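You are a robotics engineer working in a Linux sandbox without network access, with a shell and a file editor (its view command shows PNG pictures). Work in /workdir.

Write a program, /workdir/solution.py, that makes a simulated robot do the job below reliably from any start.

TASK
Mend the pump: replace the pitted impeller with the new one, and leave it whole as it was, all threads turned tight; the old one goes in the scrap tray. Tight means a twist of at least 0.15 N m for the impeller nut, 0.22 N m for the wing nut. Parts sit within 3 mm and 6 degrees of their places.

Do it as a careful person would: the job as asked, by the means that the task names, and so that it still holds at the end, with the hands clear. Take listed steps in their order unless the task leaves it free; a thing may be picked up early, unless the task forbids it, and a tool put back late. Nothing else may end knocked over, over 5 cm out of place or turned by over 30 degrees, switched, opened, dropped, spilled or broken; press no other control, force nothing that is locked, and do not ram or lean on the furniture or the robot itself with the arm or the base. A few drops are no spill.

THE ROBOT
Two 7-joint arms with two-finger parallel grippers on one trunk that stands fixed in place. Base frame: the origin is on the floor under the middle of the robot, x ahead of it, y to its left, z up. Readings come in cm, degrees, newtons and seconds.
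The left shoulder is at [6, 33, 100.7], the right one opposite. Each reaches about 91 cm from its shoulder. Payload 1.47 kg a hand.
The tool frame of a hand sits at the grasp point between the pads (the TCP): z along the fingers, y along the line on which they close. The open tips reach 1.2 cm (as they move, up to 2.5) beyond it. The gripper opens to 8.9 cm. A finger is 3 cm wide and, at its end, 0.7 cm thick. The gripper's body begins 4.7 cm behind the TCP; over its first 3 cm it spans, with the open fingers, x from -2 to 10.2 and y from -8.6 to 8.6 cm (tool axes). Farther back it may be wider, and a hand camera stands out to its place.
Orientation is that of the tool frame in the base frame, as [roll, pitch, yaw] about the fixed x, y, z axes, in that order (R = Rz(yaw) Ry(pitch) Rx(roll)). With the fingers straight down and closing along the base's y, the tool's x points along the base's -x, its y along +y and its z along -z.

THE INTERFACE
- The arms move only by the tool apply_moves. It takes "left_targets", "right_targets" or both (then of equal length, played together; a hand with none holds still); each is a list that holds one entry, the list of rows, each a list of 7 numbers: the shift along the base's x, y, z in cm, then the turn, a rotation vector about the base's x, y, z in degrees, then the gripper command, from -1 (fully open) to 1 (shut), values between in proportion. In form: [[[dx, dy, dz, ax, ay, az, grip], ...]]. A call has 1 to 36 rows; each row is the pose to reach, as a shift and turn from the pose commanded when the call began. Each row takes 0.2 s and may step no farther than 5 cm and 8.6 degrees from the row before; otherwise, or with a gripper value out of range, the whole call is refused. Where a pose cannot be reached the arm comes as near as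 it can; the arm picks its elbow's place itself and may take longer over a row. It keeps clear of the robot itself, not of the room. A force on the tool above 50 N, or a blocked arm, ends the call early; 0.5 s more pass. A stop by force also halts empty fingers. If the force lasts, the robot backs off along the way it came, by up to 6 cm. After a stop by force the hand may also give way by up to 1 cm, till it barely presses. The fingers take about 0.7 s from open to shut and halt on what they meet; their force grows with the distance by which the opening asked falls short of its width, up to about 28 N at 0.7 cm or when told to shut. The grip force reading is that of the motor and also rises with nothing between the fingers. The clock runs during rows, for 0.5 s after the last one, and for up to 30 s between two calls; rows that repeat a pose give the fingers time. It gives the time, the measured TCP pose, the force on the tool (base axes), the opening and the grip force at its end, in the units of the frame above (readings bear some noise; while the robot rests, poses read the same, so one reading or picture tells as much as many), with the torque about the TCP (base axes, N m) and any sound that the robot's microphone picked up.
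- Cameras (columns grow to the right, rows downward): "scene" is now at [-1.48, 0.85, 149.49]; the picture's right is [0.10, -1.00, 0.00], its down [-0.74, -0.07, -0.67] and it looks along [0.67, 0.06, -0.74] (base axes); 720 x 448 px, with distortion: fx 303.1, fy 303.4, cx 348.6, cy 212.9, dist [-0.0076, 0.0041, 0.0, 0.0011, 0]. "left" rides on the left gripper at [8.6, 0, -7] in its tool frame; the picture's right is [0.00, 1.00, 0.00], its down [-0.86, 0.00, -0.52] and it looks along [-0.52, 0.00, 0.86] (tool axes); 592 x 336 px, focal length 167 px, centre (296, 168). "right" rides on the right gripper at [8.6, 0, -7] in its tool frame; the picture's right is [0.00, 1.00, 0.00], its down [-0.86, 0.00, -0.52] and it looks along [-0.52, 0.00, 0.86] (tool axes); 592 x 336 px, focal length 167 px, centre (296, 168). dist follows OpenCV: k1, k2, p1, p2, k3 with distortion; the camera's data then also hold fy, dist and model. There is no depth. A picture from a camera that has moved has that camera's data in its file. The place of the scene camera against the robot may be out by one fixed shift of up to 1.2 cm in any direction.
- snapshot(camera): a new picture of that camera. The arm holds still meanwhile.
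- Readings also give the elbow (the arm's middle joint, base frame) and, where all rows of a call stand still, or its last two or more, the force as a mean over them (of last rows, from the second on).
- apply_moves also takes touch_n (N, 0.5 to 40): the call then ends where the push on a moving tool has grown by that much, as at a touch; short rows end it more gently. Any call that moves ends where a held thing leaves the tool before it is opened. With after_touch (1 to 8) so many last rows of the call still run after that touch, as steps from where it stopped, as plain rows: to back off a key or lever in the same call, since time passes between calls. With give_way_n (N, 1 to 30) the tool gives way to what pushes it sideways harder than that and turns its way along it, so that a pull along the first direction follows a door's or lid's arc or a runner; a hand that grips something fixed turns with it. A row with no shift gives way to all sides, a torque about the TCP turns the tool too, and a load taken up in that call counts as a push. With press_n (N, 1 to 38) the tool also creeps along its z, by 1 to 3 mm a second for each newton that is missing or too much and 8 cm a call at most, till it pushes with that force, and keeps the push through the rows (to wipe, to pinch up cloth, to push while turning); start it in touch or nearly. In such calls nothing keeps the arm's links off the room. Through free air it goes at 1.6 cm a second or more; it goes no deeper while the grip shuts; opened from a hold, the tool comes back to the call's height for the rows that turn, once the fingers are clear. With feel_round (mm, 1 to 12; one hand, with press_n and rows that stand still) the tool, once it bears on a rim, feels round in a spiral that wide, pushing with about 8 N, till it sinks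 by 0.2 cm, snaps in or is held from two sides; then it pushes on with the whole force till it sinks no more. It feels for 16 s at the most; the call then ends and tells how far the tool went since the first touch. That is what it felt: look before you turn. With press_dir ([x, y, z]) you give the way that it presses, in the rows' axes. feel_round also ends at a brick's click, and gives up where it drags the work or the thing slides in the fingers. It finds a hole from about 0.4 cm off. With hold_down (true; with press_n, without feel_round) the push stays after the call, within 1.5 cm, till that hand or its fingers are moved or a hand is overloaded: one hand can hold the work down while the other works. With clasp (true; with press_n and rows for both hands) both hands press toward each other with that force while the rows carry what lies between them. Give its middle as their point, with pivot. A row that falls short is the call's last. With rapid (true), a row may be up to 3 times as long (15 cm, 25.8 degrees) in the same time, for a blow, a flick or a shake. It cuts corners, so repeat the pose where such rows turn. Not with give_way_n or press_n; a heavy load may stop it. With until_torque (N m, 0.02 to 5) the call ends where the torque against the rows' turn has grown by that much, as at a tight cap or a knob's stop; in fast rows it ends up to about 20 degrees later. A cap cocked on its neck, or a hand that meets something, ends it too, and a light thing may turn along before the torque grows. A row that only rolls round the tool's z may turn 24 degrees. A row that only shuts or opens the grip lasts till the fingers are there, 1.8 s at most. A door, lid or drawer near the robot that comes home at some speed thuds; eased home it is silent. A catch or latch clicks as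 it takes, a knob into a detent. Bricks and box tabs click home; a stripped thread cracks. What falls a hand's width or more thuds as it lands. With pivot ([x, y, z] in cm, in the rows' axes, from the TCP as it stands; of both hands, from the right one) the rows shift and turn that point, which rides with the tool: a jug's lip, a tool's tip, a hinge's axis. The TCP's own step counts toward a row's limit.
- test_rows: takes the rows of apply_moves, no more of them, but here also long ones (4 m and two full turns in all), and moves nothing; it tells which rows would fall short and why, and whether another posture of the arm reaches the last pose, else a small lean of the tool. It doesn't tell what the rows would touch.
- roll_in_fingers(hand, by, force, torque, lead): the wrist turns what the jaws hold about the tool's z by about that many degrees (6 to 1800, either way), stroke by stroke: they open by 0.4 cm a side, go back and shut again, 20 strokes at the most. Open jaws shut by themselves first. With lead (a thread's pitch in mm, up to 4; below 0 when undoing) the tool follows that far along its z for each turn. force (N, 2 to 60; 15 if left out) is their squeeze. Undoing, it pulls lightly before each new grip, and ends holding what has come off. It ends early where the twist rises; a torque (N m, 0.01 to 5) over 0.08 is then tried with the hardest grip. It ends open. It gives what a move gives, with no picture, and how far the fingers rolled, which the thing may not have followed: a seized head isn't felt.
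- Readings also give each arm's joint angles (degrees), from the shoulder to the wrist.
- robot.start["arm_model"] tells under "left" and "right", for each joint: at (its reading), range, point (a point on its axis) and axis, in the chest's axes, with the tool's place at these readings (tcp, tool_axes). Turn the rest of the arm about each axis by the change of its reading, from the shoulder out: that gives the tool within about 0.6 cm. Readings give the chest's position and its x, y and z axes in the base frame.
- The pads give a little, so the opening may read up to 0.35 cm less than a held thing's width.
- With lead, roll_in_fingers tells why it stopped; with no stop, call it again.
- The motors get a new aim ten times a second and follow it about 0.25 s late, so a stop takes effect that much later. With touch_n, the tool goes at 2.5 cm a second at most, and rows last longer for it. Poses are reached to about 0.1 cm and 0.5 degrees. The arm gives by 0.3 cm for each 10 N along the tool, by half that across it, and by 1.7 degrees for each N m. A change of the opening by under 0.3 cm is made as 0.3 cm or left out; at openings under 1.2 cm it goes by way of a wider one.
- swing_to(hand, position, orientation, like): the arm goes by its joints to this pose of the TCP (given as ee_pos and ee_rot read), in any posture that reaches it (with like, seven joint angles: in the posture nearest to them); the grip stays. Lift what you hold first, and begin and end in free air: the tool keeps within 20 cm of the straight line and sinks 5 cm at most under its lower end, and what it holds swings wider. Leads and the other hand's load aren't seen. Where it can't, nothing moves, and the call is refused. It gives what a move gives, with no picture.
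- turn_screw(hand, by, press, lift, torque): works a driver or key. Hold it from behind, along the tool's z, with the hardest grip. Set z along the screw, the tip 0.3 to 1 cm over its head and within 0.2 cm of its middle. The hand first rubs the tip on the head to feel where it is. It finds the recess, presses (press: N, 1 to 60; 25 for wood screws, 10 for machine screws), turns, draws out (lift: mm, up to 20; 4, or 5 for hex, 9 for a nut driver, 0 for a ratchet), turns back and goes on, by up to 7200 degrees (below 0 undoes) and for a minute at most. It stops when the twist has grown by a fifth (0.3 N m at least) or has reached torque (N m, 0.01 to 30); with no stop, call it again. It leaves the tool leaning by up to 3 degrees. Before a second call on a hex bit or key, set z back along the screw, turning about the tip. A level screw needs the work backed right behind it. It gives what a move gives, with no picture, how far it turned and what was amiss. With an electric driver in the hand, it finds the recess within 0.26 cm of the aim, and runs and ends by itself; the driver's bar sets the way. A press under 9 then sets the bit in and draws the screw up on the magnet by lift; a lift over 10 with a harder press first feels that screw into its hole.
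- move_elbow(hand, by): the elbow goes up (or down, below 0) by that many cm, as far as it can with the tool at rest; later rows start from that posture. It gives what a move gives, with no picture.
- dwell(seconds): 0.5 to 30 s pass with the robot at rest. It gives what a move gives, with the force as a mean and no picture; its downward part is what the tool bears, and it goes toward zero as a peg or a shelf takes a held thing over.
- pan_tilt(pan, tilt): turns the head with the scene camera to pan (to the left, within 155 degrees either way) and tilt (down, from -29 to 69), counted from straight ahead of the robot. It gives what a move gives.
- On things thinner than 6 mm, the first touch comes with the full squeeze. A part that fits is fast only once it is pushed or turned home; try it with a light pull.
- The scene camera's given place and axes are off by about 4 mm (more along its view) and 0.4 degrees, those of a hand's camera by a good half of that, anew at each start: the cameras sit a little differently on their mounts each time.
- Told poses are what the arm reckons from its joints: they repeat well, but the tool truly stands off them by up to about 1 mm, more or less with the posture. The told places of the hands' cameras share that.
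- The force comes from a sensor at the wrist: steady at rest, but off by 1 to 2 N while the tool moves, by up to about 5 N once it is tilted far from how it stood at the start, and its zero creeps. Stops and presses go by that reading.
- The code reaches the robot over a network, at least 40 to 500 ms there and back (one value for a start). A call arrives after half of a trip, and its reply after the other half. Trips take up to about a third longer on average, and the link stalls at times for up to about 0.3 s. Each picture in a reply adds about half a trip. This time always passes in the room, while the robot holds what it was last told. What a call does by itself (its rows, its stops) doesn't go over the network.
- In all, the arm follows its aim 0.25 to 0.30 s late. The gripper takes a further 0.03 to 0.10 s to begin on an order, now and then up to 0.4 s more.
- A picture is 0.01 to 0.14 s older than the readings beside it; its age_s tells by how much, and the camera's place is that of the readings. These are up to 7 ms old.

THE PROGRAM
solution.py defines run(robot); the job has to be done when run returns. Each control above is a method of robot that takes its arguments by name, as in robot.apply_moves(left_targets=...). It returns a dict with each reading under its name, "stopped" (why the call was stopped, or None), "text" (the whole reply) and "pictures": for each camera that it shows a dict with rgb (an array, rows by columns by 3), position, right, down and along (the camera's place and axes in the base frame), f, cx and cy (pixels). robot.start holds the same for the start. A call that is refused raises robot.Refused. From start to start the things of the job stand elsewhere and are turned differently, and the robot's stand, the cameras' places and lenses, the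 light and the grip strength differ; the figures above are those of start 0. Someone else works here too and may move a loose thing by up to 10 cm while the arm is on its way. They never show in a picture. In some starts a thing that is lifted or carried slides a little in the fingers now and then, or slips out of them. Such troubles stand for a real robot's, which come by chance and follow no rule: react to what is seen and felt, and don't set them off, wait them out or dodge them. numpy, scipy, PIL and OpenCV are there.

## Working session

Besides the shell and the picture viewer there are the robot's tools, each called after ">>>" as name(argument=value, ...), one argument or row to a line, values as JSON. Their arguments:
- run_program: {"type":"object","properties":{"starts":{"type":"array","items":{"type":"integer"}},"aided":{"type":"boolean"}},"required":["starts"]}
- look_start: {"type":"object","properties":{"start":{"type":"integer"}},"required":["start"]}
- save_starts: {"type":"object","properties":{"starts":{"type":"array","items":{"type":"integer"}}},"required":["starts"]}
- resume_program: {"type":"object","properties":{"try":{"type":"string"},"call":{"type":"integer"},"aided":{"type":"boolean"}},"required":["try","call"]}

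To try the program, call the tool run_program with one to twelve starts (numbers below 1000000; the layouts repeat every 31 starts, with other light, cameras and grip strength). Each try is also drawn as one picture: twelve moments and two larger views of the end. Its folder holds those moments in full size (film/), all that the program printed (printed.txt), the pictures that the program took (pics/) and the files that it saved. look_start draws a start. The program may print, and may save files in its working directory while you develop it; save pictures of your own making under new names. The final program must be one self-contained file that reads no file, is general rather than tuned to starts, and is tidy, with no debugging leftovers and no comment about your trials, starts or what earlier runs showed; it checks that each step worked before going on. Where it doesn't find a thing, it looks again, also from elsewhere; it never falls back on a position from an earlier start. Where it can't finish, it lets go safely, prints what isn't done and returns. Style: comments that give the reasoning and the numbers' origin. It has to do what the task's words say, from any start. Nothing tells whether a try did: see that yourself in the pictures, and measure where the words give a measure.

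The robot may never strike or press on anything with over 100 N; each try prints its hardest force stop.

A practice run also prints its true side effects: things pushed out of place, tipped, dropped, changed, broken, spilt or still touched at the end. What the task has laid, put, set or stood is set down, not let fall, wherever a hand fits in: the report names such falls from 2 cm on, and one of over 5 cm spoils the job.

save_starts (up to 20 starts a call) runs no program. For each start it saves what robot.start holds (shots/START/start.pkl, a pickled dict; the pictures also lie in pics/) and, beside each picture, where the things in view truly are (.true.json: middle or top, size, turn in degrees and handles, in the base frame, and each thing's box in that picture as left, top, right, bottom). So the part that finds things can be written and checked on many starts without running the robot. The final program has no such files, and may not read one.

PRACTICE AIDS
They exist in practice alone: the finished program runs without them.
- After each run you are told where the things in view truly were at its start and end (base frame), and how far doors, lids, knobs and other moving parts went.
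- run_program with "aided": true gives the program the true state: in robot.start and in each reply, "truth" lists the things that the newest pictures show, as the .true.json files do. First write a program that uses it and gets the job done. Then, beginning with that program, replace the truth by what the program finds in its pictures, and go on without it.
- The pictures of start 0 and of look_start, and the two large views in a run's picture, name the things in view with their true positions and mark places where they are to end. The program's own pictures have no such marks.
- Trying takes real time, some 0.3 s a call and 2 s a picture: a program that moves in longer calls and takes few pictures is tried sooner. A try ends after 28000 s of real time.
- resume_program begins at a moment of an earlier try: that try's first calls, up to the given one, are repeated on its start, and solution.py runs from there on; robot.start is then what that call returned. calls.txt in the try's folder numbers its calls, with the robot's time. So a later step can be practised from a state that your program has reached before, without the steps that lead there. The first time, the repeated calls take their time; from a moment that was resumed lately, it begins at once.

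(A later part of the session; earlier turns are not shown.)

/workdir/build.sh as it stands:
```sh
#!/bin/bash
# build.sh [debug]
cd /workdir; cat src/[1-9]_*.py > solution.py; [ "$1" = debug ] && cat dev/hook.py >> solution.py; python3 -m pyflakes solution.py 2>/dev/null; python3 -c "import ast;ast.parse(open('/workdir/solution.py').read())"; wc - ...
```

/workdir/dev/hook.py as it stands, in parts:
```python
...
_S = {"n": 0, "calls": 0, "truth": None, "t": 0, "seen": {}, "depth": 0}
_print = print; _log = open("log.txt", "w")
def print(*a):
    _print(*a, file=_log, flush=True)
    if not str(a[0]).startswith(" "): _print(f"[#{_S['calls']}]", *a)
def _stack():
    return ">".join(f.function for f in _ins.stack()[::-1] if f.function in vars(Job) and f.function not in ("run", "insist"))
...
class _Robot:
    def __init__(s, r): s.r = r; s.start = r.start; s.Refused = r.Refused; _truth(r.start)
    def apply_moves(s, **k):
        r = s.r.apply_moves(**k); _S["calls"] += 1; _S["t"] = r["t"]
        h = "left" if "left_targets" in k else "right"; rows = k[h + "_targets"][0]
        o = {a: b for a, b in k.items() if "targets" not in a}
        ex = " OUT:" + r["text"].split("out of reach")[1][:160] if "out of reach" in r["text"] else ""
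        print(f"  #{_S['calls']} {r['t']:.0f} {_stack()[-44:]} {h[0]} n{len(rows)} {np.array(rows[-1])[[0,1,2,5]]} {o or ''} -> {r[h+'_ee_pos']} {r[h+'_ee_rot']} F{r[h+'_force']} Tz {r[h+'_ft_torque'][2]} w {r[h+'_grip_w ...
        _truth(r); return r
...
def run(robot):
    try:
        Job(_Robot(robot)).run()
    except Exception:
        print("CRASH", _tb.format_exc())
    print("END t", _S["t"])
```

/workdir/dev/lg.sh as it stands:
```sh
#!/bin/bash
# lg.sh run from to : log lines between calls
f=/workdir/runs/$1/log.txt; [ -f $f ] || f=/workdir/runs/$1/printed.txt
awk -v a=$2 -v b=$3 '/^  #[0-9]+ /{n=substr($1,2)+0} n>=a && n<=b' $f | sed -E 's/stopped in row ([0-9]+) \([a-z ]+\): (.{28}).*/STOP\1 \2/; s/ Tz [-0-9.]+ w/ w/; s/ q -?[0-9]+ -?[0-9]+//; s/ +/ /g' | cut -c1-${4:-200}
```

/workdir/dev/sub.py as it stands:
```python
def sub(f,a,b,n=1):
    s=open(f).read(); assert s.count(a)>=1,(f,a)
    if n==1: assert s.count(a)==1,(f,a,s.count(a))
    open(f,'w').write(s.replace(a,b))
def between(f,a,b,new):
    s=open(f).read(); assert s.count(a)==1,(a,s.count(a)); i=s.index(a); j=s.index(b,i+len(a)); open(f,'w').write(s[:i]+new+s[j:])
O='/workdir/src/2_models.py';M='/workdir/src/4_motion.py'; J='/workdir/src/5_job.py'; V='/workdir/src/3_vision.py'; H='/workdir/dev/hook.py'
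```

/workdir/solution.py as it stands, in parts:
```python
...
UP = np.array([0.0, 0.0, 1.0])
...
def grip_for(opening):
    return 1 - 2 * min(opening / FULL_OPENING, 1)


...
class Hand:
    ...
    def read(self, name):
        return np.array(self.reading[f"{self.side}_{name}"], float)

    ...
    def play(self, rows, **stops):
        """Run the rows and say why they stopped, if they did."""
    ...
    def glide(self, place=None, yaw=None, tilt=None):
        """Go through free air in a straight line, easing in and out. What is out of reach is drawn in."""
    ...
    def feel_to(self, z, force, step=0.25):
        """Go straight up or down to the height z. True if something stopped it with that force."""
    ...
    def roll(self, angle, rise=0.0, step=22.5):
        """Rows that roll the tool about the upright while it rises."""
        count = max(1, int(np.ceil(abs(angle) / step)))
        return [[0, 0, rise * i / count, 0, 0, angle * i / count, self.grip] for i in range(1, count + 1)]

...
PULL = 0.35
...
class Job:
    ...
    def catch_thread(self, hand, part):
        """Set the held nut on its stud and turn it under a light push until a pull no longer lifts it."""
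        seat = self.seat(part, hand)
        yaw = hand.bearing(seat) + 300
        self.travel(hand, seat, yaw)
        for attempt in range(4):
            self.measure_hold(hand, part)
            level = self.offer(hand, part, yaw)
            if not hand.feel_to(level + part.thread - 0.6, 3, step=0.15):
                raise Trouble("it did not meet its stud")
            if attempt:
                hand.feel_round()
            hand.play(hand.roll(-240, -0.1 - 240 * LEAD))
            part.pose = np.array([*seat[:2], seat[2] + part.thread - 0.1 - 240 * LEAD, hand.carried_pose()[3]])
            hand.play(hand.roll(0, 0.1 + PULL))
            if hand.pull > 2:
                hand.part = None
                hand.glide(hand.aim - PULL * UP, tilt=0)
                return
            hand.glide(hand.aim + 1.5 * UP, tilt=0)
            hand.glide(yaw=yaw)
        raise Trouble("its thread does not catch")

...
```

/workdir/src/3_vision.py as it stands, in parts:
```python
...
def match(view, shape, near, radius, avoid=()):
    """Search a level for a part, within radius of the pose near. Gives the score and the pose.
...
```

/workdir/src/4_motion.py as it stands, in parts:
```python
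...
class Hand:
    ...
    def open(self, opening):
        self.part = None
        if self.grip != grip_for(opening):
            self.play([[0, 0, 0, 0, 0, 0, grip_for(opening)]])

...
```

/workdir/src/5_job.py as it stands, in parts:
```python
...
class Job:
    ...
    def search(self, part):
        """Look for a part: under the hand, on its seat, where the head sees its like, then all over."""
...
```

>>> run_program(
  starts=[15,16,17,18,19,20,21,22,23,24,25,26],
  aided=true,
)

```text
start 15: the program ran to its end; ended at 987 s after 410 calls; force stops 0; side effects: none; picture: runs/022_start15/film.png
truly, at the start (base frame, cm): new impeller middle [73.5, -10.3, 75.3], turned 143.0 degrees; pump cover middle [68.0, 0.0, 83.2], turned -90.0 degrees; wing nut middle [68.0, 6.8, 83.4], turned -90.0 degrees; wing nut middle [68.0, -6.8, 83.4], turned -90.0 degrees; scrap tray top [69.2, 15.6, 74.4], turned -90.0 degrees
truly, at the end (base frame, cm): pump cover middle [68.0, 0.1, 83.2], turned -90.0 degrees; impeller nut middle [68.0, 0.0, 83.2], turned -62.0 degrees; wing nut middle [68.0, 6.8, 83.4], turned 80.0 degrees; wing nut middle [68.0, -6.8, 83.4], turned 126.0 degrees; pitted impeller middle [69.3, 15.6, 75.7], turned 45.0 degrees; scrap tray top [69.2, 15.6, 74.4], turned -90.0 degrees
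[#410] The pump is mended.
[#410] END t 986.5

start 16: the program ran to its end; ended at 959 s after 420 calls; force stops 0; side effects: none; picture: runs/022_start16/film.png
truly, at the start (base frame, cm): new impeller middle [55.1, -12.0, 75.3], turned 146.0 degrees; pump cover middle [68.0, 5.0, 83.2], turned -90.0 degrees; impeller nut middle [68.0, 5.0, 83.2], turned -90.0 degrees; wing nut middle [68.0, 11.8, 83.4], turned -90.0 degrees; wing nut middle [68.0, -1.8, 83.4], turned -90.0 degrees; scrap tray top [60.3, 30.4, 74.4], turned -96.0 degrees; scrap tray middle [60.3, 30.4, 75.5], turned -96.0 degrees
truly, at the end (base frame, cm): pump cover middle [68.0, 5.0, 83.2], turned -90.0 degrees; impeller nut middle [68.0, 5.0, 83.2], turned -44.0 degrees; wing nut middle [68.0, 11.8, 83.4], turned 79.0 degrees; wing nut middle [68.0, -1.8, 83.4], turned 124.0 degrees; pitted impeller middle [60.5, 30.4, 75.7], turned -90.0 degrees; scrap tray top [60.3, 30.4, 74.4], turned -96.0 degrees; scrap tray middle [60.3, 30.4, 75.5], turned -96.0 degrees
[#420] The pump is mended.
[#420] END t 959.5

start 17: the program ran to its end; ended at 1043 s after 454 calls; force stops 0; side effects: none; picture: runs/022_start17/film.png
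truly, at the start (base frame, cm): new impeller middle [60.4, -14.8, 75.3], turned -140.0 degrees; pump cover middle [68.0, -5.0, 83.2], turned -90.0 degrees; wing nut middle [68.0, 1.8, 83.4], turned -90.0 degrees; wing nut middle [68.0, -11.8, 83.4], turned -90.0 degrees; scrap tray top [67.0, 20.4, 74.4], turned -72.0 degrees; scrap tray middle [67.0, 20.4, 75.5], turned -72.0 degrees
truly, at the end (base frame, cm): pump cover middle [68.1, -5.0, 83.2], turned -90.0 degrees; wing nut middle [68.0, 1.8, 83.4], turned 74.0 degrees; wing nut middle [68.0, -11.8, 83.4], turned 112.0 degrees; pitted impeller middle [67.0, 20.4, 75.7], turned -90.0 degrees; scrap tray top [67.0, 20.4, 74.4], turned -72.0 degrees; scrap tray middle [67.0, 20.4, 75.5], turned -72.0 degrees
[#454] The pump is mended.
[#454] END t 1043.3

start 18: the program ran to its end; ended at 1031 s after 431 calls; force stops 0; side effects: none; picture: runs/022_start18/film.png
truly, at the start (base frame, cm): new impeller middle [71.0, -12.9, 75.3], turned -108.0 degrees; pump cover middle [68.0, 10.0, 83.2], turned -90.0 degrees; impeller nut middle [68.0, 10.0, 83.2], turned -90.0 degrees; wing nut middle [68.0, 16.8, 83.4], turned -90.0 degrees; wing nut middle [68.0, 3.2, 83.4], turned -90.0 degrees; scrap tray top [70.5, 25.8, 74.4], turned -102.0 degrees
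truly, at the end (base frame, cm): pump cover middle [68.1, 10.0, 83.2], turned -90.0 degrees; impeller nut middle [68.0, 10.0, 83.2], turned -57.0 degrees; wing nut middle [68.0, 16.8, 83.4], turned 89.0 degrees; wing nut middle [68.0, 3.2, 83.4], turned 70.0 degrees; pitted impeller middle [70.8, 25.9, 75.7], turned 15.0 degrees; scrap tray top [70.5, 25.8, 74.4], turned -102.0 degrees; scrap tray middle [70.5, 25.8, 75.5], turned -102.0 degrees
[#431] The pump is mended.
[#431] END t 1030.7

start 19: the program ran to its end; ended at 970 s after 405 calls; force stops 0; side effects: none; picture: runs/022_start19/film.png
truly, at the start (base frame, cm): new impeller middle [65.2, -30.1, 75.3], turned -41.0 degrees; pump cover middle [68.0, -5.0, 83.2], turned -90.0 degrees; wing nut middle [68.0, 1.8, 83.4], turned -90.0 degrees; wing nut middle [68.0, -11.8, 83.4], turned -90.0 degrees; scrap tray top [58.2, 11.7, 74.4], turned -77.0 degrees; scrap tray middle [58.2, 11.7, 75.5], turned -77.0 degrees
truly, at the end (base frame, cm): pump cover middle [68.1, -5.0, 83.2], turned -90.0 degrees; impeller nut middle [68.0, -5.0, 83.2], turned -63.0 degrees; wing nut middle [68.0, 1.8, 83.4], turned 77.0 degrees; wing nut middle [68.0, -11.8, 83.4], turned -66.0 degrees; pitted impeller middle [58.2, 11.9, 75.7], turned -90.0 degrees; scrap tray top [58.2, 11.7, 74.4], turned -77.0 degrees; scrap tray middle [58.2, 11.7, 75.5], turned -77.0 degrees
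[#405] The pump is mended.
[#405] END t 970.3

start 20: the program ran to its end; ended at 1069 s after 435 calls; force stops 0; side effects: none; picture: runs/022_start20/film.png
truly, at the start (base frame, cm): new impeller middle [68.1, -23.0, 75.3], turned -156.0 degrees; pump cover middle [68.0, 0.0, 83.2], turned -90.0 degrees; impeller nut middle [68.0, 0.0, 83.2], turned -90.0 degrees; wing nut middle [68.0, 6.8, 83.4], turned -90.0 degrees; wing nut middle [68.0, -6.8, 83.4], turned -90.0 degrees; scrap tray top [70.7, 16.6, 74.4], turned -18.0 degrees
truly, at the end (base frame, cm): pump cover middle [68.1, 0.0, 83.2], turned -90.0 degrees; impeller nut middle [68.0, 0.0, 83.2], turned -61.0 degrees; wing nut middle [68.0, 6.8, 83.4], turned 78.0 degrees; wing nut middle [68.0, -6.8, 83.4], turned 119.0 degrees; pitted impeller middle [70.7, 16.3, 75.7], turned -30.0 degrees; scrap tray top [70.7, 16.6, 74.4], turned -18.0 degrees
[#435] The pump is mended.
[#435] END t 1068.9

start 21: the program ran to its end; ended at 1035 s after 421 calls; force stops 0; side effects: none; picture: runs/022_start21/film.png
truly, at the start (base frame, cm): new impeller middle [71.2, -16.6, 75.3], turned -57.0 degrees; pump cover middle [68.0, 0.0, 83.2], turned -90.0 degrees; wing nut middle [68.0, 6.8, 83.4], turned -90.0 degrees; wing nut middle [68.0, -6.8, 83.4], turned -90.0 degrees; scrap tray top [62.2, 21.4, 74.4], turned -113.0 degrees; scrap tray middle [62.2, 21.4, 75.5], turned -113.0 degrees
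truly, at the end (base frame, cm): pump cover middle [68.1, 0.0, 83.2], turned -90.0 degrees; wing nut middle [68.0, 6.8, 83.4], turned 75.0 degrees; wing nut middle [68.0, -6.8, 83.4], turned 121.0 degrees; pitted impeller middle [62.3, 21.4, 75.7], turned -90.0 degrees; scrap tray top [62.2, 21.4, 74.4], turned -113.0 degrees; scrap tray middle [62.2, 21.4, 75.5], turned -113.0 degrees
[#421] The pump is mended.
[#421] END t 1034.8

start 22: the program ran to its end; ended at 963 s after 435 calls; force stops 0; side effects: none; picture: runs/022_start22/film.png
truly, at the start (base frame, cm): new impeller middle [67.3, -20.5, 75.3], turned -71.0 degrees; pump cover middle [68.0, -10.0, 83.2], turned -90.0 degrees; impeller nut middle [68.0, -10.0, 83.2], turned -90.0 degrees; wing nut middle [68.0, -3.2, 83.4], turned -90.0 degrees; wing nut middle [68.0, -16.8, 83.4], turned -90.0 degrees; scrap tray top [68.0, 16.8, 74.4], turned -62.0 degrees; scrap tray middle [68.0, 16.8, 75.5], turned -62.0 degrees
truly, at the end (base frame, cm): pump cover middle [68.1, -10.1, 83.2], turned -90.0 degrees; impeller nut middle [68.0, -10.0, 83.2], turned -59.0 degrees; wing nut middle [68.0, -3.2, 83.4], turned 126.0 degrees; wing nut middle [68.0, -16.8, 83.4], turned 113.0 degrees; pitted impeller middle [68.4, 16.8, 75.7], turned -90.0 degrees; scrap tray top [68.0, 16.8, 74.4], turned -62.0 degrees; scrap tray middle [68.0, 16.8, 75.5], turned -62.0 degrees
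[#435] The pump is mended.
[#435] END t 962.7

start 23: the program ran to its end; ended at 1125 s after 422 calls; force stops 0; side effects: none; picture: runs/022_start23/film.png
truly, at the start (base frame, cm): new impeller middle [67.6, -12.6, 75.3], turned 165.0 degrees; pump cover middle [68.0, 0.0, 83.2], turned -90.0 degrees; impeller nut middle [68.0, 0.0, 83.2], turned -90.0 degrees; wing nut middle [68.0, 6.8, 83.4], turned -90.0 degrees; wing nut middle [68.0, -6.8, 83.4], turned -90.0 degrees; scrap tray top [63.9, 15.8, 74.4], turned 159.0 degrees; scrap tray middle [63.9, 15.8, 75.5], turned 159.0 degrees
truly, at the end (base frame, cm): pump cover middle [68.1, 0.0, 83.2], turned -90.0 degrees; impeller nut middle [68.0, 0.0, 83.2], turned -60.0 degrees; wing nut middle [68.0, 6.8, 83.4], turned 78.0 degrees; wing nut middle [68.0, -6.8, 83.4], turned 121.0 degrees; pitted impeller middle [63.9, 15.9, 75.7], turned -152.0 degrees; scrap tray top [63.9, 15.8, 74.4], turned 159.0 degrees; scrap tray middle [63.9, 15.8, 75.5], turned 159.0 degrees
[#422] The pump is mended.
[#422] END t 1125.1

start 24: the program ran to its end; ended at 1046 s after 429 calls; force stops 0; side effects: none; picture: runs/022_start24/film.png
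truly, at the start (base frame, cm): new impeller middle [59.2, -23.7, 75.3], turned -21.0 degrees; pump cover middle [68.0, 5.0, 83.2], turned -90.0 degrees; impeller nut middle [68.0, 5.0, 83.2], turned -90.0 degrees; wing nut middle [68.0, 11.8, 83.4], turned -90.0 degrees; wing nut middle [68.0, -1.8, 83.4], turned -90.0 degrees; scrap tray top [63.8, 23.0, 74.4], turned 116.0 degrees; scrap tray middle [63.8, 23.0, 75.5], turned 116.0 degrees
truly, at the end (base frame, cm): pump cover middle [68.0, 5.0, 83.2], turned -90.0 degrees; impeller nut middle [68.0, 5.0, 83.2], turned -62.0 degrees; wing nut middle [68.0, 11.8, 83.4], turned 82.0 degrees; wing nut middle [68.0, -1.8, 83.4], turned 126.0 degrees; pitted impeller middle [63.7, 22.6, 75.7], turned -75.0 degrees; scrap tray top [63.8, 23.0, 74.4], turned 116.0 degrees; scrap tray middle [63.8, 23.0, 75.5], turned 116.0 degrees
[#429] The pump is mended.
[#429] END t 1045.5

start 25: the program ran to its end; ended at 1062 s after 443 calls; force stops 0; side effects: none; picture: runs/022_start25/film.png
truly, at the start (base frame, cm): new impeller middle [69.2, -13.1, 75.3], turned 116.0 degrees; pump cover middle [68.0, 5.0, 83.2], turned -90.0 degrees; impeller nut middle [68.0, 5.0, 83.2], turned -90.0 degrees; wing nut middle [68.0, 11.8, 83.4], turned -90.0 degrees; wing nut middle [68.0, -1.8, 83.4], turned -90.0 degrees; scrap tray top [76.4, 26.6, 74.4], turned -101.0 degrees
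truly, at the end (base frame, cm): pump cover middle [68.1, 5.0, 83.2], turned -90.0 degrees; impeller nut middle [68.0, 5.0, 83.2], turned -67.0 degrees; wing nut middle [68.0, 11.8, 83.4], turned 80.0 degrees; wing nut middle [68.0, -1.8, 83.4], turned 122.0 degrees; pitted impeller middle [76.8, 26.4, 75.7], turned -90.0 degrees; scrap tray top [76.5, 26.6, 74.4], turned -101.0 degrees
[#443] The pump is mended.
[#443] END t 1061.4

start 26: the program ran to its end; ended at 982 s after 450 calls; force stops 0; side effects: none; picture: runs/022_start26/film.png
truly, at the start (base frame, cm): new impeller middle [72.3, -12.1, 75.3], turned -71.0 degrees; pump cover middle [68.0, 0.0, 83.2], turned -90.0 degrees; impeller nut middle [68.0, 0.0, 83.2], turned -90.0 degrees; wing nut middle [68.0, 6.8, 83.4], turned -90.0 degrees; wing nut middle [68.0, -6.8, 83.4], turned -90.0 degrees; scrap tray top [62.0, 24.0, 74.4], turned -129.0 degrees; scrap tray middle [62.0, 24.0, 75.5], turned -129.0 degrees
truly, at the end (base frame, cm): pump cover middle [67.9, 0.0, 83.2], turned -90.0 degrees; impeller nut middle [68.0, 0.0, 83.2], turned -57.0 degrees; wing nut middle [68.0, 6.8, 83.4], turned 79.0 degrees; wing nut middle [68.0, -6.8, 83.4], turned 122.0 degrees; pitted impeller middle [62.2, 24.0, 75.7], turned -90.0 degrees; scrap tray top [62.0, 24.0, 74.4], turned -129.0 degrees; scrap tray middle [62.0, 24.0, 75.5], turned -129.0 degrees
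[#235] Trouble in the step 'tighten the impeller nut': it slipped out of the fingers.
[#450] The pump is mended.
[#450] END t 981.5
```

```bash
cd /workdir; for r in runs/022_start*; do echo -n "${r:9}: "; awk '/screw_on.*torque grew/{if(!d)on=1} /screw_on>inspect/{if(on)d=1; on=0} on&&/T impeller nut/{printf "%d ",$9} on&&/tighten l|tighten r/{for(i=1;i<=NF;i++){if($i=="Tz")tz=$(i+1)}; if(tz>m)m=tz} END{print " max",m}' $r/log.txt; done; grep -a -B6 -A3 "slipped" runs/022_start26/log.txt | cut -c1-200
```

```text
start15: -51 -53 -54 -57 -58 -60 -61 -62  max 0.22
start16: -26 -25 -28 -30 -32 -34 -35 -36 -37 -38 -40 -41 -42 -43 -44  max 0.2
start17: -45 -48 -51 -53 -55 -56 -57 -58 -59 -60 -62 -63 -64 -65  max 0.25
start18: -40 -42 -45 -47 -48 -49 -50 -51 -52 -53 -54 -55 -56 -57  max 0.2
start19: -48 -50 -52 -54 -55 -56 -58 -59 -61 -62 -63  max 0.23
start20: -38 -41 -44 -47 -50 -51 -52 -53 -54 -55 -56 -58 -59 -60 -61  max 0.21
start21: -34 -37 -40 -41 -42 -43 -45 -47 -48 -49 -50 -53 -54 -55 -56 -57 -58  max 0.23
start22: -47 -46 -48 -49 -50 -51 -52 -53 -54 -55 -56 -57 -58 -59  max 0.22
start23: -39 -42 -44 -45 -46 -48 -49 -50 -51 -52 -53 -55 -56 -57 -58 -59 -60  max 0.24
start24: -43 -46 -49 -51 -53 -54 -57 -58 -59 -60 -61 -62  max 0.22
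start25: -53 -55 -56 -57 -58 -59 -60 -61 -62 -63 -64 -65 -66 -67  max 0.2
start26: -36 -39 -42 -44 -46 -47 -48 -49 -50 -51 -52 -53 -54 -55 -56 -57  max 0.22
  #234 VIEW 37 screw_on>catch_thread>measure_hold
      fit v37 NUT from [  67.96   -0.03   83.84 2022.48] -> [  67.95   -0.02   83.68 2022.48] q 0.24 
      fit v37 NUT from [  67.96   -0.03   83.44 2022.48] -> [  67.96   -0.02   83.34 2022.48] q 0.32 
      fit v37 NUT from [  67.96   -0.03   83.04 2022.48] -> [  67.96   -0.03   83.05 2022.48] q 0.46 
  #235 509 screw_on>catch_thread>offer l n1 [ 0.01  0.03  0.95 -0.  ]  -> [67.95, -0.11, 88.51] [-179.9, 0.0, 92.1] F[0.0, 0.3, -0.8] Tz 0.0 w 0.0 g 22.4 q -25 113 stopped in row 1 (left hand): the he
            T impeller nut [68.0, 0.0] foot 83.0 yaw 36.0 tilt 0
Trouble in the step 'tighten the impeller nut': it slipped out of the fingers.
  #236 510 let_go l n1 [0. 0. 0. 0.]  -> [67.95, -0.12, 88.51] [-179.9, 0.0, 92.1] F[0.0, 0.4, -0.6] Tz 0.01 w 3.4 g 0.2 q -25 113  
  #237 511 let_go>rise l n1 [ 0.    0.    1.02 -0.  ]  -> [67.95, -0.11, 89.52] [-179.9, 0.0, 92.1] F[-0.2, 0.3, -0.8] Tz 0.02 w 3.4 g 0.1 q -25 114  
  #238 512 search>travel l n1 [ 0.  0.  0. -0.]  -> [67.96, -0.09, 89.51] [-179.9, 0.0, 92.1] F[-0.1, 0.7, -0.7] Tz 0.02 w 3.4 g 0.1 q -25 114  
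```

```bash
cd /workdir; dev/lg.sh 022_start26 226 234 190 | grep -v -E "fit|match"; cat > dev/moved.py <<'E'
import sys,re,glob,os,math
for r in sorted(sum([glob.glob('/workdir/runs/'+a+'*') for a in sys.argv[1:]],[])):
    f=r+'/log.txt' if os.path.exists(r+'/log.txt') else r+'/printed.txt'
    last={}; call=''; held=False; w=9
    for l in open(f,errors='ignore'):
        if l.startswith('  #'):
            call=l[:70].strip(); m=re.search(r' w ([\d.]+) g ([\d.]+)',l)
            if m: prev=held; held=float(m[2])>8; near=held or prev
        m=re.match(r'\s+T (.*) \[([-\d.]+), ([-\d.]+)\] foot ([\d.]+) yaw ([-\d.]+) tilt (\d+)',l)
        if m:
            n=m[1]; p=(float(m[2]),float(m[3]),float(m[4])); ps=last.setdefault(n,[])
            if ps and p[2]<75 and n in('new impeller','scrap tray') and len(ps)==1 and math.dist(ps[0][:2],p[:2])>1 and not near: print(os.path.basename(r),n,ps[0],'->',p,call)
            if not ps or math.dist(ps[-1],p)>1: ps.append(p)
E
python3 dev/moved.py 017 018 022
```

```text
 #226 VIEW 36 screw_on>catch_thread>measure_hold
 #227 490 screw_on>catch_thread>offer l n2 [ 0.01 -0.04 -2.73 0. ] -> [67.98, -0.14, 86.85] [-179.9, -0.2, 91.9] F[0.0, 0.3, -0.7] w 2.21 g 27.6 
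 T impeller nut [68.1, 0.0] foot 84.1 yaw 45.0 tilt 0
 #228 492 screw_on>catch_thread l n10 [ 0. 0. -1.5 0. ] {'touch_n': 3} -> [67.95, -0.12, 85.84] [-179.8, -0.2, 91.9] F[0.7, -0.1, -0.4] w 2.21 g 27.2 STOP8 the force on the tool change
 T impeller nut [68.0, 0.0] foot 83.0 yaw 43.0 tilt 0
 #229 495 screw_on>catch_thread l n11 [ 0. 0. -0.18 -240. ] -> [67.97, -0.09, 85.78] [-179.8, 0.0, -148.0] F[0.2, 0.9, 2.0] w 2.21 g 27.4 
 T impeller nut [68.0, 0.0] foot 83.0 yaw 163.0 tilt 0
 #230 496 screw_on>catch_thread l n1 [0. 0. 0.45 0. ] -> [67.97, -0.09, 85.78] [-179.8, 0.0, -147.9] F[2.7, -0.5, -3.0] w 2.21 g 27.7 
 #231 497 screw_on>catch_thread l n1 [ 0. 0. 1.5 -0. ] -> [67.89, -0.15, 86.12] [179.7, -0.4, -147.9] F[7.4, -4.6, -17.1] w 2.16 g 27.5 
 T impeller nut [68.0, 0.0] foot 83.0 yaw 160.0 tilt 0
 #232 502 screw_on>catch_thread l n24 [ 0. 0. 0. 120.] -> [67.97, -0.1, 86.48] [179.8, 0.1, -27.7] F[7.2, -3.4, -13.2] w 2.16 g 27.8 
 T impeller nut [68.0, 0.0] foot 83.0 yaw -82.0 tilt 0
 #233 508 screw_on>catch_thread l n24 [ 0. 0. 0. 120.] -> [67.96, -0.15, 86.65] [-179.7, -0.1, 92.1] F[6.3, -2.3, -12.3] w 2.16 g 28.1 
 T impeller nut [68.0, 0.0] foot 83.0 yaw 37.0 tilt 0
 #234 VIEW 37 screw_on>catch_thread>measure_hold
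017_start6 new impeller (58.5, -17.2, 74.0) -> (59.3, -17.9, 74.0) #69 177 take_off>park>set_down r n2 [0. 0. 5. 0.]  -> [68.49, -15.43
022_start18 new impeller (71.0, -12.9, 74.0) -> (70.9, -8.1, 74.0) #178 454 put_on>fetch>pick_up r n3 [ 0.57  0.1  -7.34  0.  ]  -> [71
```

```bash
cd /workdir; cat > /tmp/p3.py <<'E'
exec(open('/workdir/dev/sub.py').read())
sub(J,'''            hand.play(hand.roll(0, 0.1 + PULL))
            if hand.pull > 2:
                hand.part = None
                hand.glide(hand.aim - PULL * UP, tilt=0)
                return
            hand.glide(hand.aim + 1.5 * UP, tilt=0)
            hand.glide(yaw=yaw)
''','''            low = hand.aim + 0.1 * UP
            hand.play(hand.roll(0, 0.1 + PULL))
            if hand.pull > 2 or hand.feel_to(low[2] + 1.8, 4):
                hand.part = None
                return hand.glide(low, tilt=0)
            hand.glide(yaw=yaw, tilt=0)
''')
sub(H,'''    def apply_moves(s, **k):
        r = s.r.apply_moves(**k); _S["calls"] += 1; _S["t"] = r["t"]
''','''    def inject(s, k):
        """Let a carried part fall after a random way, as a slip would."""
        h = "left" if "left_targets" in k else "right"; hand = _S["job"].hands[h == "right"]; rows = np.array(k[h + "_targets"][0])
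        if not hand.part: _S["way"] = None; return None
        if _S.get("way") is None:
            armed = _rng.random() < INJECT["p"].get(hand.part.name, 0) and _S.get("drops", 0) < INJECT["max"]
            _S["way"] = _rng.uniform(*INJECT["range"]) if armed else 1e9
        ways = np.cumsum(np.linalg.norm(np.diff(np.vstack([[0, 0, 0], rows[:, :3]]), axis=0), axis=1))
        if ways[-1] < _S["way"] or len(k) > 1: _S["way"] -= ways[-1]; return None
        i = int(np.argmax(ways >= _S["way"])); rows = rows[:i + 2]; rows[i:, 6] = grip_for(hand.opening + 0.9)
        rows = np.vstack([rows, rows[-1], rows[-1]]); rows[-1, 6] = 1
        r = dict(s.r.apply_moves(**{h + "_targets": [rows.tolist()]})); r["stopped"] = "the held thing left the tool"
        _S["drops"] = _S.get("drops", 0) + 1; print("DROP", hand.part.name, "from", hand.aim + rows[i, :3], _stack()); return r
    def apply_moves(s, **k):
        r = (INJECT and s.inject(k)) or s.r.apply_moves(**k); _S["calls"] += 1; _S["t"] = r["t"]
''')
sub(H,'''        Job(_Robot(robot)).run()
''','''        global _rng; _rng = np.random.default_rng(int(abs(sum(robot.start["left_ee_pos"]) * 1000)) + (INJECT or {}).get("seed", 0))
        _S["job"] = Job(_Robot(robot)); _S["job"].run()
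''')
sub(H,'_print = print;','INJECT = None\n_print = print;')
open('/workdir/build.sh','w').write('''#!/bin/bash
# build.sh [debug [python line to append]]
cd /workdir; cat src/[1-9]_*.py > solution.py; [ "$1" = debug ] && cat dev/hook.py >> solution.py; [ -n "$2" ] && echo "$2" >> solution.py
python3 -m pyflakes solution.py 2>/dev/null; python3 -c "import ast;ast.parse(open('/workdir/solution.py').read())"; wc -l solution.py
''')
E
python3 /tmp/p3.py && ./build.sh debug 'INJECT={"p":{"wing nut":0.6,"cover":0.4,"impeller nut":0.8,"pitted impeller":0.5,"new impeller":0.4},"range":(4,13),"max":6}; TRIES=3'
```

```text
1430 solution.py
```

>>> run_program(
  starts=[27,28,29,30,1,3,4,5,6,7,10,13],
  aided=true,
)

```text
start 27: the program ran to its end; ended at 817 s after 381 calls; force stops 0; side effects: none; picture: runs/023_start27/film.png
truly, at the start (base frame, cm): new impeller middle [69.0, -20.7, 75.3], turned -75.0 degrees; pump cover middle [68.0, 5.0, 83.2], turned -90.0 degrees; impeller nut middle [68.0, 5.0, 83.2], turned -90.0 degrees; wing nut middle [68.0, 11.8, 83.4], turned -90.0 degrees; wing nut middle [68.0, -1.8, 83.4], turned -90.0 degrees; scrap tray top [67.3, 23.7, 74.4], turned -84.0 degrees; scrap tray middle [67.3, 23.7, 75.5], turned -84.0 degrees
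truly, at the end (base frame, cm): 
[#64] DROP wing nut from [65.05 -4.44 89.54] take_off>park>set_down>travel
[#65] Trouble in the step 'take off a wing nut': it slipped out of the fingers.
[#106] DROP wing nut from [61.75 13.1  89.54] take_off>park>set_down>travel
[#107] Trouble in the step 'take off a wing nut': it slipped out of the fingers.
[#120] DROP cover from [67.35  8.31 89.54] take_off>park>set_down>travel
[#121] Trouble in the step 'take off the cover': it slipped out of the fingers.
[#171] Trouble in the step 'take off the cover': it is not to be found.
[#241] DROP new impeller from [ 68.95 -20.83  88.42] put_on>fetch>pick_up>rise
[#242] Trouble in the step 'fit the new impeller': it slipped out of the fingers.
[#306] DROP impeller nut from [55.03 -1.89 85.14] screw_on>fetch>pick_up>rise
[#307] Trouble in the step 'tighten the impeller nut': it slipped out of the fingers.
[#322] DROP impeller nut from [51.55  1.41 85.14] screw_on>fetch>pick_up>rise
[#323] Trouble in the step 'tighten the impeller nut': it slipped out of the fingers.
[#370] Trouble in the step 'tighten the impeller nut': it did not meet its stud.
[#381] Not done: tighten the impeller nut; fit the cover; tighten a wing nut; tighten a wing nut.
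[#381] END t 816.6

start 28: the program ran to its end; ended at 659 s after 287 calls; force stops 0; side effects: pump nut on the floor; picture: runs/023_start28/film.png
truly, at the start (base frame, cm): new impeller middle [65.0, -12.6, 75.3], turned 112.0 degrees; pump cover middle [68.0, 0.0, 83.2], turned -90.0 degrees; impeller nut middle [68.0, 0.0, 83.2], turned -90.0 degrees; wing nut middle [68.0, 6.8, 83.4], turned -90.0 degrees; wing nut middle [68.0, -6.8, 83.4], turned -90.0 degrees; scrap tray top [67.2, 25.2, 74.4], turned -77.0 degrees; scrap tray middle [67.2, 25.2, 75.5], turned -77.0 degrees
truly, at the end (base frame, cm): new impeller middle [65.0, -12.6, 75.3], turned 112.0 degrees; pump cover middle [61.1, -30.4, 75.8], turned -90.0 degrees; wing nut middle [63.3, 9.4, 75.1], turned 44.0 degrees; wing nut middle [55.4, -16.3, 74.7], turned 108.0 degrees; pitted impeller middle [68.0, 0.0, 81.1], turned -90.0 degrees; scrap tray top [67.2, 25.2, 74.4], turned -77.0 degrees; scrap tray middle [67.2, 25.2, 75.5], turned -77.0 degrees
[#64] DROP wing nut from [65.54 -9.02 89.51] take_off>park>set_down>travel
[#65] Trouble in the step 'take off a wing nut': it slipped out of the fingers.
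[#138] DROP wing nut from [62.27  9.89 89.51] take_off>park>set_down>travel
[#139] Trouble in the step 'take off a wing nut': it slipped out of the fingers.
[#190] DROP impeller nut from [61.49 -3.26 89.51] take_off>park>set_down>travel
[#191] Trouble in the step 'take off the impeller nut': it slipped out of the fingers.
[#238] Trouble in the step 'take off the impeller nut': it is not to be found.
[#286] Trouble in the step 'take off the impeller nut': it is not to be found.
[#287] Not done: take off the impeller nut; put the pitted impeller in the scrap tray; fit the new impeller; tighten the impeller nut; fit the cover; tighten a wing nut; tighten a wing nut.
[#287] END t 659.1

start 29: the program ran to its end; ended at 480 s after 228 calls; force stops 0; side effects: none; picture: runs/023_start29/film.png
truly, at the start (base frame, cm): new impeller middle [58.0, -4.3, 75.3], turned -69.0 degrees; pump cover middle [68.0, -5.0, 83.2], turned -90.0 degrees; wing nut middle [68.0, 1.8, 83.4], turned -90.0 degrees; wing nut middle [68.0, -11.8, 83.4], turned -90.0 degrees; scrap tray top [66.9, 21.2, 74.4], turned -52.0 degrees; scrap tray middle [66.9, 21.2, 75.5], turned -52.0 degrees
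truly, at the end (base frame, cm): new impeller middle [58.0, -4.3, 75.3], turned -69.0 degrees; pump cover middle [64.0, -13.4, 79.7], turned -63.0 degrees; impeller nut middle [68.0, -5.0, 83.2], turned -90.0 degrees; wing nut middle [58.0, 10.1, 75.1], turned 71.0 degrees; wing nut middle [64.0, -21.5, 75.1], turned -82.0 degrees; pitted impeller middle [68.0, -5.0, 81.1], turned -90.0 degrees; scrap tray top [66.9, 21.2, 74.4], turned -52.0 degrees; scrap tray middle [66.9, 21.2, 75.5], turned -52.0 degrees
[#130] DROP cover from [67.11 -9.17 89.51] take_off>park>set_down>travel
[#131] Trouble in the step 'take off the cover': it slipped out of the fingers.
[#179] Trouble in the step 'take off the cover': it is not to be found.
[#227] Trouble in the step 'take off the cover': it is not to be found.
[#228] Not done: take off the cover; see how the impeller sits on its shaft; take off the impeller nut; put the pitted impeller in the scrap tray; fit the new impeller; tighten the impeller nut; fit the cover; tighten a wing nut; tighten a wing nut.
[#228] END t 480.1

start 30: the program ran to its end; ended at 553 s after 283 calls; force stops 0; side effects: pump nut on the floor; picture: runs/023_start30/film.png
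truly, at the start (base frame, cm): new impeller middle [63.8, -26.5, 75.3], turned -54.0 degrees; pump cover middle [68.0, 0.0, 83.2], turned -90.0 degrees; impeller nut middle [68.0, 0.0, 83.2], turned -90.0 degrees; wing nut middle [68.0, 6.8, 83.4], turned -90.0 degrees; wing nut middle [68.0, -6.8, 83.4], turned -90.0 degrees; scrap tray top [69.5, 17.0, 74.4], turned -114.0 degrees; scrap tray middle [69.5, 17.0, 75.5], turned -114.0 degrees
truly, at the end (base frame, cm): new impeller middle [63.8, -26.5, 75.3], turned -54.0 degrees; pump cover middle [61.0, 40.0, 75.8], turned -90.0 degrees; wing nut middle [55.1, 17.3, 75.1], turned 118.0 degrees; wing nut middle [51.0, -23.9, 74.7], turned -69.0 degrees; pitted impeller middle [68.0, 0.0, 81.1], turned -90.0 degrees; scrap tray top [69.5, 17.0, 74.4], turned -114.0 degrees
[#64] DROP wing nut from [66.35 -7.9  89.47] take_off>park>set_down>travel
[#65] Trouble in the step 'take off a wing nut': it slipped out of the fingers.
[#171] DROP impeller nut from [58.24  5.3  89.47] take_off>park>set_down>travel
[#172] Trouble in the step 'take off the impeller nut': it slipped out of the fingers.
[#228] Trouble in the step 'take off the impeller nut': it is not to be found.
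[#282] Trouble in the step 'take off the impeller nut': it is not to be found.
[#283] Not done: take off the impeller nut; put the pitted impeller in the scrap tray; fit the new impeller; tighten the impeller nut; fit the cover; tighten a wing nut; tighten a wing nut.
[#283] END t 552.6

start 1: the program ran to its end; ended at 623 s after 272 calls; force stops 0; side effects: pump wing on the floor; picture: runs/023_start1/film.png
truly, at the start (base frame, cm): new impeller middle [72.8, -17.4, 75.3], turned 173.0 degrees; pump cover middle [68.0, 10.0, 83.2], turned -90.0 degrees; wing nut middle [68.0, 16.8, 83.4], turned -90.0 degrees; wing nut middle [68.0, 3.2, 83.4], turned -90.0 degrees; scrap tray top [63.6, 30.2, 74.4], turned -115.0 degrees
truly, at the end (base frame, cm): new impeller middle [72.8, -17.4, 75.3], turned 173.0 degrees; pump cover middle [59.5, -8.0, 75.8], turned -120.0 degrees; impeller nut middle [64.9, 9.4, 81.2], turned -32.0 degrees; wing nut middle [58.9, 18.4, 75.1], turned 72.0 degrees; wing nut middle [64.5, -142.4, 1.1], turned 112.0 degrees; pitted impeller middle [68.0, 10.0, 81.1], turned -90.0 degrees; scrap tray top [63.6, 30.2, 74.4], turned -115.0 degrees; scrap tray middle [63.6, 30.2, 75.5], turned -115.0 degrees
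[#54] DROP wing nut from [65.91  1.09 89.56] take_off>park>set_down>travel
[#55] Trouble in the step 'take off a wing nut': it slipped out of the fingers.
[#123] DROP wing nut from [57.14 18.43 89.56] take_off>park>set_down>travel
[#124] Trouble in the step 'take off a wing nut': it slipped out of the fingers.
[#172] DROP impeller nut from [64.18  9.94 89.56] take_off>park>set_down>travel
[#173] Trouble in the step 'take off the impeller nut': it slipped out of the fingers.
[#223] Trouble in the step 'take off the impeller nut': it is not to be found.
[#271] Trouble in the step 'take off the impeller nut': it is not to be found.
[#272] Not done: take off the impeller nut; put the pitted impeller in the scrap tray; fit the new impeller; tighten the impeller nut; fit the cover; tighten a wing nut; tighten a wing nut.
[#272] END t 622.9

start 3: the program ran to its end; ended at 531 s after 263 calls; force stops 0; side effects: none; picture: runs/023_start3/film.png
truly, at the start (base frame, cm): new impeller middle [70.8, -10.7, 75.3], turned 76.0 degrees; pump cover middle [68.0, 5.0, 83.2], turned -90.0 degrees; impeller nut middle [68.0, 5.0, 83.2], turned -90.0 degrees; wing nut middle [68.0, 11.8, 83.4], turned -90.0 degrees; wing nut middle [68.0, -1.8, 83.4], turned -90.0 degrees; scrap tray top [68.9, 28.4, 74.4], turned -79.0 degrees; scrap tray middle [68.9, 28.4, 75.5], turned -79.0 degrees
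truly, at the end (base frame, cm): new impeller middle [70.8, -10.7, 75.3], turned 76.0 degrees; pump cover middle [59.5, 47.6, 75.8], turned -90.0 degrees; impeller nut middle [63.6, 6.0, 82.2], turned 45.0 degrees; wing nut middle [65.0, 13.8, 75.1], turned -5.0 degrees; wing nut middle [63.5, -5.8, 75.1], turned 100.0 degrees; pitted impeller middle [68.0, 5.0, 81.1], turned -90.0 degrees; scrap tray top [68.9, 28.4, 74.4], turned -79.0 degrees; scrap tray middle [68.9, 28.4, 75.5], turned -79.0 degrees
[#66] DROP wing nut from [63.27 -6.04 89.54] take_off>park>set_down>travel
[#67] Trouble in the step 'take off a wing nut': it slipped out of the fingers.
[#108] DROP wing nut from [65.   13.92 89.54] take_off>park>set_down>travel
[#109] Trouble in the step 'take off a wing nut': it slipped out of the fingers.
[#157] DROP impeller nut from [60.72  6.74 89.54] take_off>park>set_down>travel
[#158] Trouble in the step 'take off the impeller nut': it slipped out of the fingers.
[#211] Trouble in the step 'take off the impeller nut': it is not to be found.
[#262] Trouble in the step 'take off the impeller nut': it is not to be found.
[#263] Not done: take off the impeller nut; put the pitted impeller in the scrap tray; fit the new impeller; tighten the impeller nut; fit the cover; tighten a wing nut; tighten a wing nut.
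[#263] END t 530.7

start 4: the program ran to its end; ended at 504 s after 224 calls; force stops 0; side effects: none; picture: runs/023_start4/film.png
truly, at the start (base frame, cm): new impeller middle [58.2, -27.9, 75.3], turned -1.0 degrees; pump cover middle [68.0, 0.0, 83.2], turned -90.0 degrees; impeller nut middle [68.0, 0.0, 83.2], turned -90.0 degrees; wing nut middle [68.0, 6.8, 83.4], turned -90.0 degrees; wing nut middle [68.0, -6.8, 83.4], turned -90.0 degrees; scrap tray top [67.8, 21.9, 74.4], turned -73.0 degrees; scrap tray middle [67.8, 21.9, 75.5], turned -73.0 degrees
truly, at the end (base frame, cm): new impeller middle [58.2, -27.9, 75.3], turned -1.0 degrees; pump cover middle [58.5, 14.4, 77.6], turned -132.0 degrees; impeller nut middle [68.0, 0.0, 83.2], turned -90.0 degrees; wing nut middle [58.1, -14.1, 75.1], turned 158.0 degrees; pitted impeller middle [68.0, 0.0, 81.1], turned -90.0 degrees; scrap tray top [67.8, 22.3, 74.4], turned -74.0 degrees; scrap tray middle [67.8, 22.3, 75.5], turned -74.0 degrees
[#108] DROP wing nut from [58.26 10.34 89.55] take_off>park>set_down>travel
[#109] Trouble in the step 'take off a wing nut': it slipped out of the fingers.
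[#122] DROP cover from [66.65  8.58 89.55] take_off>park>set_down>travel
[#123] Trouble in the step 'take off the cover': it slipped out of the fingers.
[#174] Trouble in the step 'take off the cover': it is not to be found.
[#222] Trouble in the step 'take off the cover': it is not to be found.
[#224] Not done: take off the cover; see how the impeller sits on its shaft; take off the impeller nut; put the pitted impeller in the scrap tray; fit the new impeller; tighten the impeller nut; fit the cover; tighten a wing nut; tighten a wing nut.
[#224] END t 503.6

start 5: the program ran to its end; ended at 508 s after 212 calls; force stops 0; side effects: none; picture: runs/023_start5/film.png
truly, at the start (base frame, cm): new impeller middle [63.4, -24.2, 75.3], turned 162.0 degrees; pump cover middle [68.0, -10.0, 83.2], turned -90.0 degrees; wing nut middle [68.0, -3.2, 83.4], turned -90.0 degrees; wing nut middle [68.0, -16.8, 83.4], turned -90.0 degrees; scrap tray top [64.2, 5.0, 74.4], turned 12.0 degrees; scrap tray middle [64.2, 5.0, 75.5], turned 12.0 degrees
truly, at the end (base frame, cm): new impeller middle [63.4, -24.2, 75.3], turned 162.0 degrees; pump cover middle [62.5, -42.5, 75.8], turned -90.0 degrees; impeller nut middle [55.0, -11.0, 74.8], turned 60.0 degrees; wing nut middle [53.5, -3.4, 75.1], turned 173.0 degrees; wing nut middle [55.0, -18.6, 75.1], turned -113.0 degrees; pitted impeller middle [67.5, -6.0, 82.8], turned 115.0 degrees; scrap tray top [64.2, 5.0, 74.4], turned 12.0 degrees
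[#160] DROP pitted impeller from [ 68.02 -10.01  89.53] scrap>lift_off>rise
[#161] Trouble in the step 'put the pitted impeller in the scrap tray': it slipped out of the fingers.
[#173] DROP pitted impeller from [67.57 -7.07 89.53] scrap>travel
[#174] Trouble in the step 'put the pitted impeller in the scrap tray': it slipped out of the fingers.
[#211] Trouble in the step 'put the pitted impeller in the scrap tray': the hand found no way to it.
[#212] Not done: put the pitted impeller in the scrap tray; fit the new impeller; tighten the impeller nut; fit the cover; tighten a wing nut; tighten a wing nut.
[#212] END t 508.0

start 6: the program ran to its end; ended at 553 s after 264 calls; force stops 0; side effects: pump nut on the floor; picture: runs/023_start6/film.png
truly, at the start (base frame, cm): new impeller middle [58.5, -17.2, 75.3], turned 35.0 degrees; pump cover middle [68.0, 0.0, 83.2], turned -90.0 degrees; wing nut middle [68.0, 6.8, 83.4], turned -90.0 degrees; wing nut middle [68.0, -6.8, 83.4], turned -90.0 degrees; scrap tray top [65.4, 16.8, 74.4], turned -24.0 degrees; scrap tray middle [65.4, 16.8, 75.5], turned -24.0 degrees
truly, at the end (base frame, cm): new impeller middle [58.5, -17.2, 75.3], turned 35.0 degrees; pump cover middle [70.0, -32.0, 75.8], turned -90.0 degrees; wing nut middle [52.0, 7.0, 75.1], turned 99.0 degrees; wing nut middle [69.9, -14.2, 75.1], turned 3.0 degrees; pitted impeller middle [68.0, 0.0, 81.1], turned -90.0 degrees; scrap tray top [65.4, 16.8, 74.4], turned -24.0 degrees; scrap tray middle [65.4, 16.8, 75.5], turned -24.0 degrees
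[#64] DROP wing nut from [ 69.97 -12.57  89.51] take_off>park>set_down>travel
[#65] Trouble in the step 'take off a wing nut': it slipped out of the fingers.
[#160] DROP impeller nut from [60.75 -1.75 89.51] take_off>park>set_down>travel
[#161] Trouble in the step 'take off the impeller nut': it slipped out of the fingers.
[#212] Trouble in the step 'take off the impeller nut': it is not to be found.
[#263] Trouble in the step 'take off the impeller nut': it is not to be found.
[#264] Not done: take off the impeller nut; put the pitted impeller in the scrap tray; fit the new impeller; tighten the impeller nut; fit the cover; tighten a wing nut; tighten a wing nut.
[#264] END t 552.7

start 7: the program ran to its end; ended at 459 s after 231 calls; force stops 0; side effects: none; picture: runs/023_start7/film.png
truly, at the start (base frame, cm): new impeller middle [60.4, -11.8, 75.3], turned -15.0 degrees; pump cover middle [68.0, 0.0, 83.2], turned -90.0 degrees; wing nut middle [68.0, 6.8, 83.4], turned -90.0 degrees; wing nut middle [68.0, -6.8, 83.4], turned -90.0 degrees; scrap tray top [60.3, 15.1, 74.4], turned 17.0 degrees; scrap tray middle [60.3, 15.1, 75.5], turned 17.0 degrees
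truly, at the end (base frame, cm): new impeller middle [60.4, -11.8, 75.3], turned -15.0 degrees; pump cover middle [68.3, 3.2, 85.5], turned -90.0 degrees; impeller nut middle [68.0, 0.0, 83.2], turned -90.0 degrees; wing nut middle [55.1, 27.8, 75.1], turned 81.0 degrees; wing nut middle [73.0, -17.0, 75.1], turned -23.0 degrees; pitted impeller middle [68.0, 0.0, 81.1], turned -90.0 degrees; scrap tray top [60.3, 15.1, 74.4], turned 17.0 degrees; scrap tray middle [60.3, 15.1, 75.5], turned 17.0 degrees
[#127] DROP cover from [68.33  6.21 89.6 ] take_off>park>set_down>travel
[#128] Trouble in the step 'take off the cover': it slipped out of the fingers.
[#179] Trouble in the step 'take off the cover': it is not to be found.
[#229] Trouble in the step 'take off the cover': it is not to be found.
[#231] Not done: take off the cover; see how the impeller sits on its shaft; take off the impeller nut; put the pitted impeller in the scrap tray; fit the new impeller; tighten the impeller nut; fit the cover; tighten a wing nut; tighten a wing nut.
[#231] END t 459.3

start 10: the program ran to its end; ended at 645 s after 336 calls; force stops 0; side effects: pump nut on the floor; picture: runs/023_start10/film.png
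truly, at the start (base frame, cm): new impeller middle [68.6, -24.9, 75.3], turned -157.0 degrees; pump cover middle [68.0, 10.0, 83.2], turned -90.0 degrees; wing nut middle [68.0, 16.8, 83.4], turned -90.0 degrees; wing nut middle [68.0, 3.2, 83.4], turned -90.0 degrees; scrap tray top [62.7, 24.8, 74.4], turned -12.0 degrees; scrap tray middle [62.7, 24.8, 75.5], turned -12.0 degrees
truly, at the end (base frame, cm): new impeller middle [68.0, 10.0, 81.1], turned -151.0 degrees; pump cover middle [61.0, 46.1, 75.8], turned -90.0 degrees; wing nut middle [48.6, 6.5, 74.7], turned -127.0 degrees; wing nut middle [61.5, -3.4, 75.1], turned -70.0 degrees; pitted impeller middle [62.6, 24.6, 75.7], turned -164.0 degrees; scrap tray top [62.7, 24.9, 74.4], turned -12.0 degrees; scrap tray middle [62.7, 24.9, 75.5], turned -12.0 degrees
[#55] DROP wing nut from [60.88 -3.66 89.63] take_off>park>set_down>travel
[#56] Trouble in the step 'take off a wing nut': it slipped out of the fingers.
[#94] DROP wing nut from [66.98 16.41 89.63] take_off>park>set_down>travel
[#95] Trouble in the step 'take off a wing nut': it slipped out of the fingers.
[#156] DROP impeller nut from [60.38 10.86 89.63] take_off>park>set_down>travel
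[#157] Trouble in the step 'take off the impeller nut': it slipped out of the fingers.
[#191] DROP new impeller from [ 68.54 -24.67  85.56] put_on>fetch>pick_up>rise
[#192] Trouble in the step 'fit the new impeller': it slipped out of the fingers.
[#236] Trouble in the step 'tighten the impeller nut': the hand found no way to it.
[#287] Trouble in the step 'tighten the impeller nut': it is not to be found.
[#335] Trouble in the step 'tighten the impeller nut': it is not to be found.
[#336] Not done: tighten the impeller nut; fit the cover; tighten a wing nut; tighten a wing nut.
[#336] END t 645.1

start 13: the program ran to its end; ended at 547 s after 241 calls; force stops 0; side effects: none; picture: runs/023_start13/film.png
truly, at the start (base frame, cm): new impeller middle [56.0, -9.2, 75.3], turned 10.0 degrees; pump cover middle [68.0, -10.0, 83.2], turned -90.0 degrees; impeller nut middle [68.0, -10.0, 83.2], turned -90.0 degrees; wing nut middle [68.0, -3.2, 83.4], turned -90.0 degrees; wing nut middle [68.0, -16.8, 83.4], turned -90.0 degrees; scrap tray top [70.1, 18.6, 74.4], turned -84.0 degrees
truly, at the end (base frame, cm): new impeller middle [56.0, -9.2, 75.3], turned 10.0 degrees; pump cover middle [65.5, -42.4, 75.8], turned -90.0 degrees; impeller nut middle [63.9, -12.0, 82.2], turned -95.0 degrees; wing nut middle [58.0, 4.0, 75.1], turned 84.0 degrees; wing nut middle [62.5, -25.9, 75.1], turned -82.0 degrees; pitted impeller middle [68.0, -10.0, 81.1], turned -90.0 degrees; scrap tray top [70.1, 18.6, 74.4], turned -84.0 degrees
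[#144] DROP impeller nut from [ 66.13 -11.5   89.57] take_off>park>set_down>travel
[#145] Trouble in the step 'take off the impeller nut': it slipped out of the fingers.
[#192] Trouble in the step 'take off the impeller nut': it is not to be found.
[#240] Trouble in the step 'take off the impeller nut': it is not to be found.
[#241] Not done: take off the impeller nut; put the pitted impeller in the scrap tray; fit the new impeller; tighten the impeller nut; fit the cover; tighten a wing nut; tighten a wing nut.
[#241] END t 547.0
```

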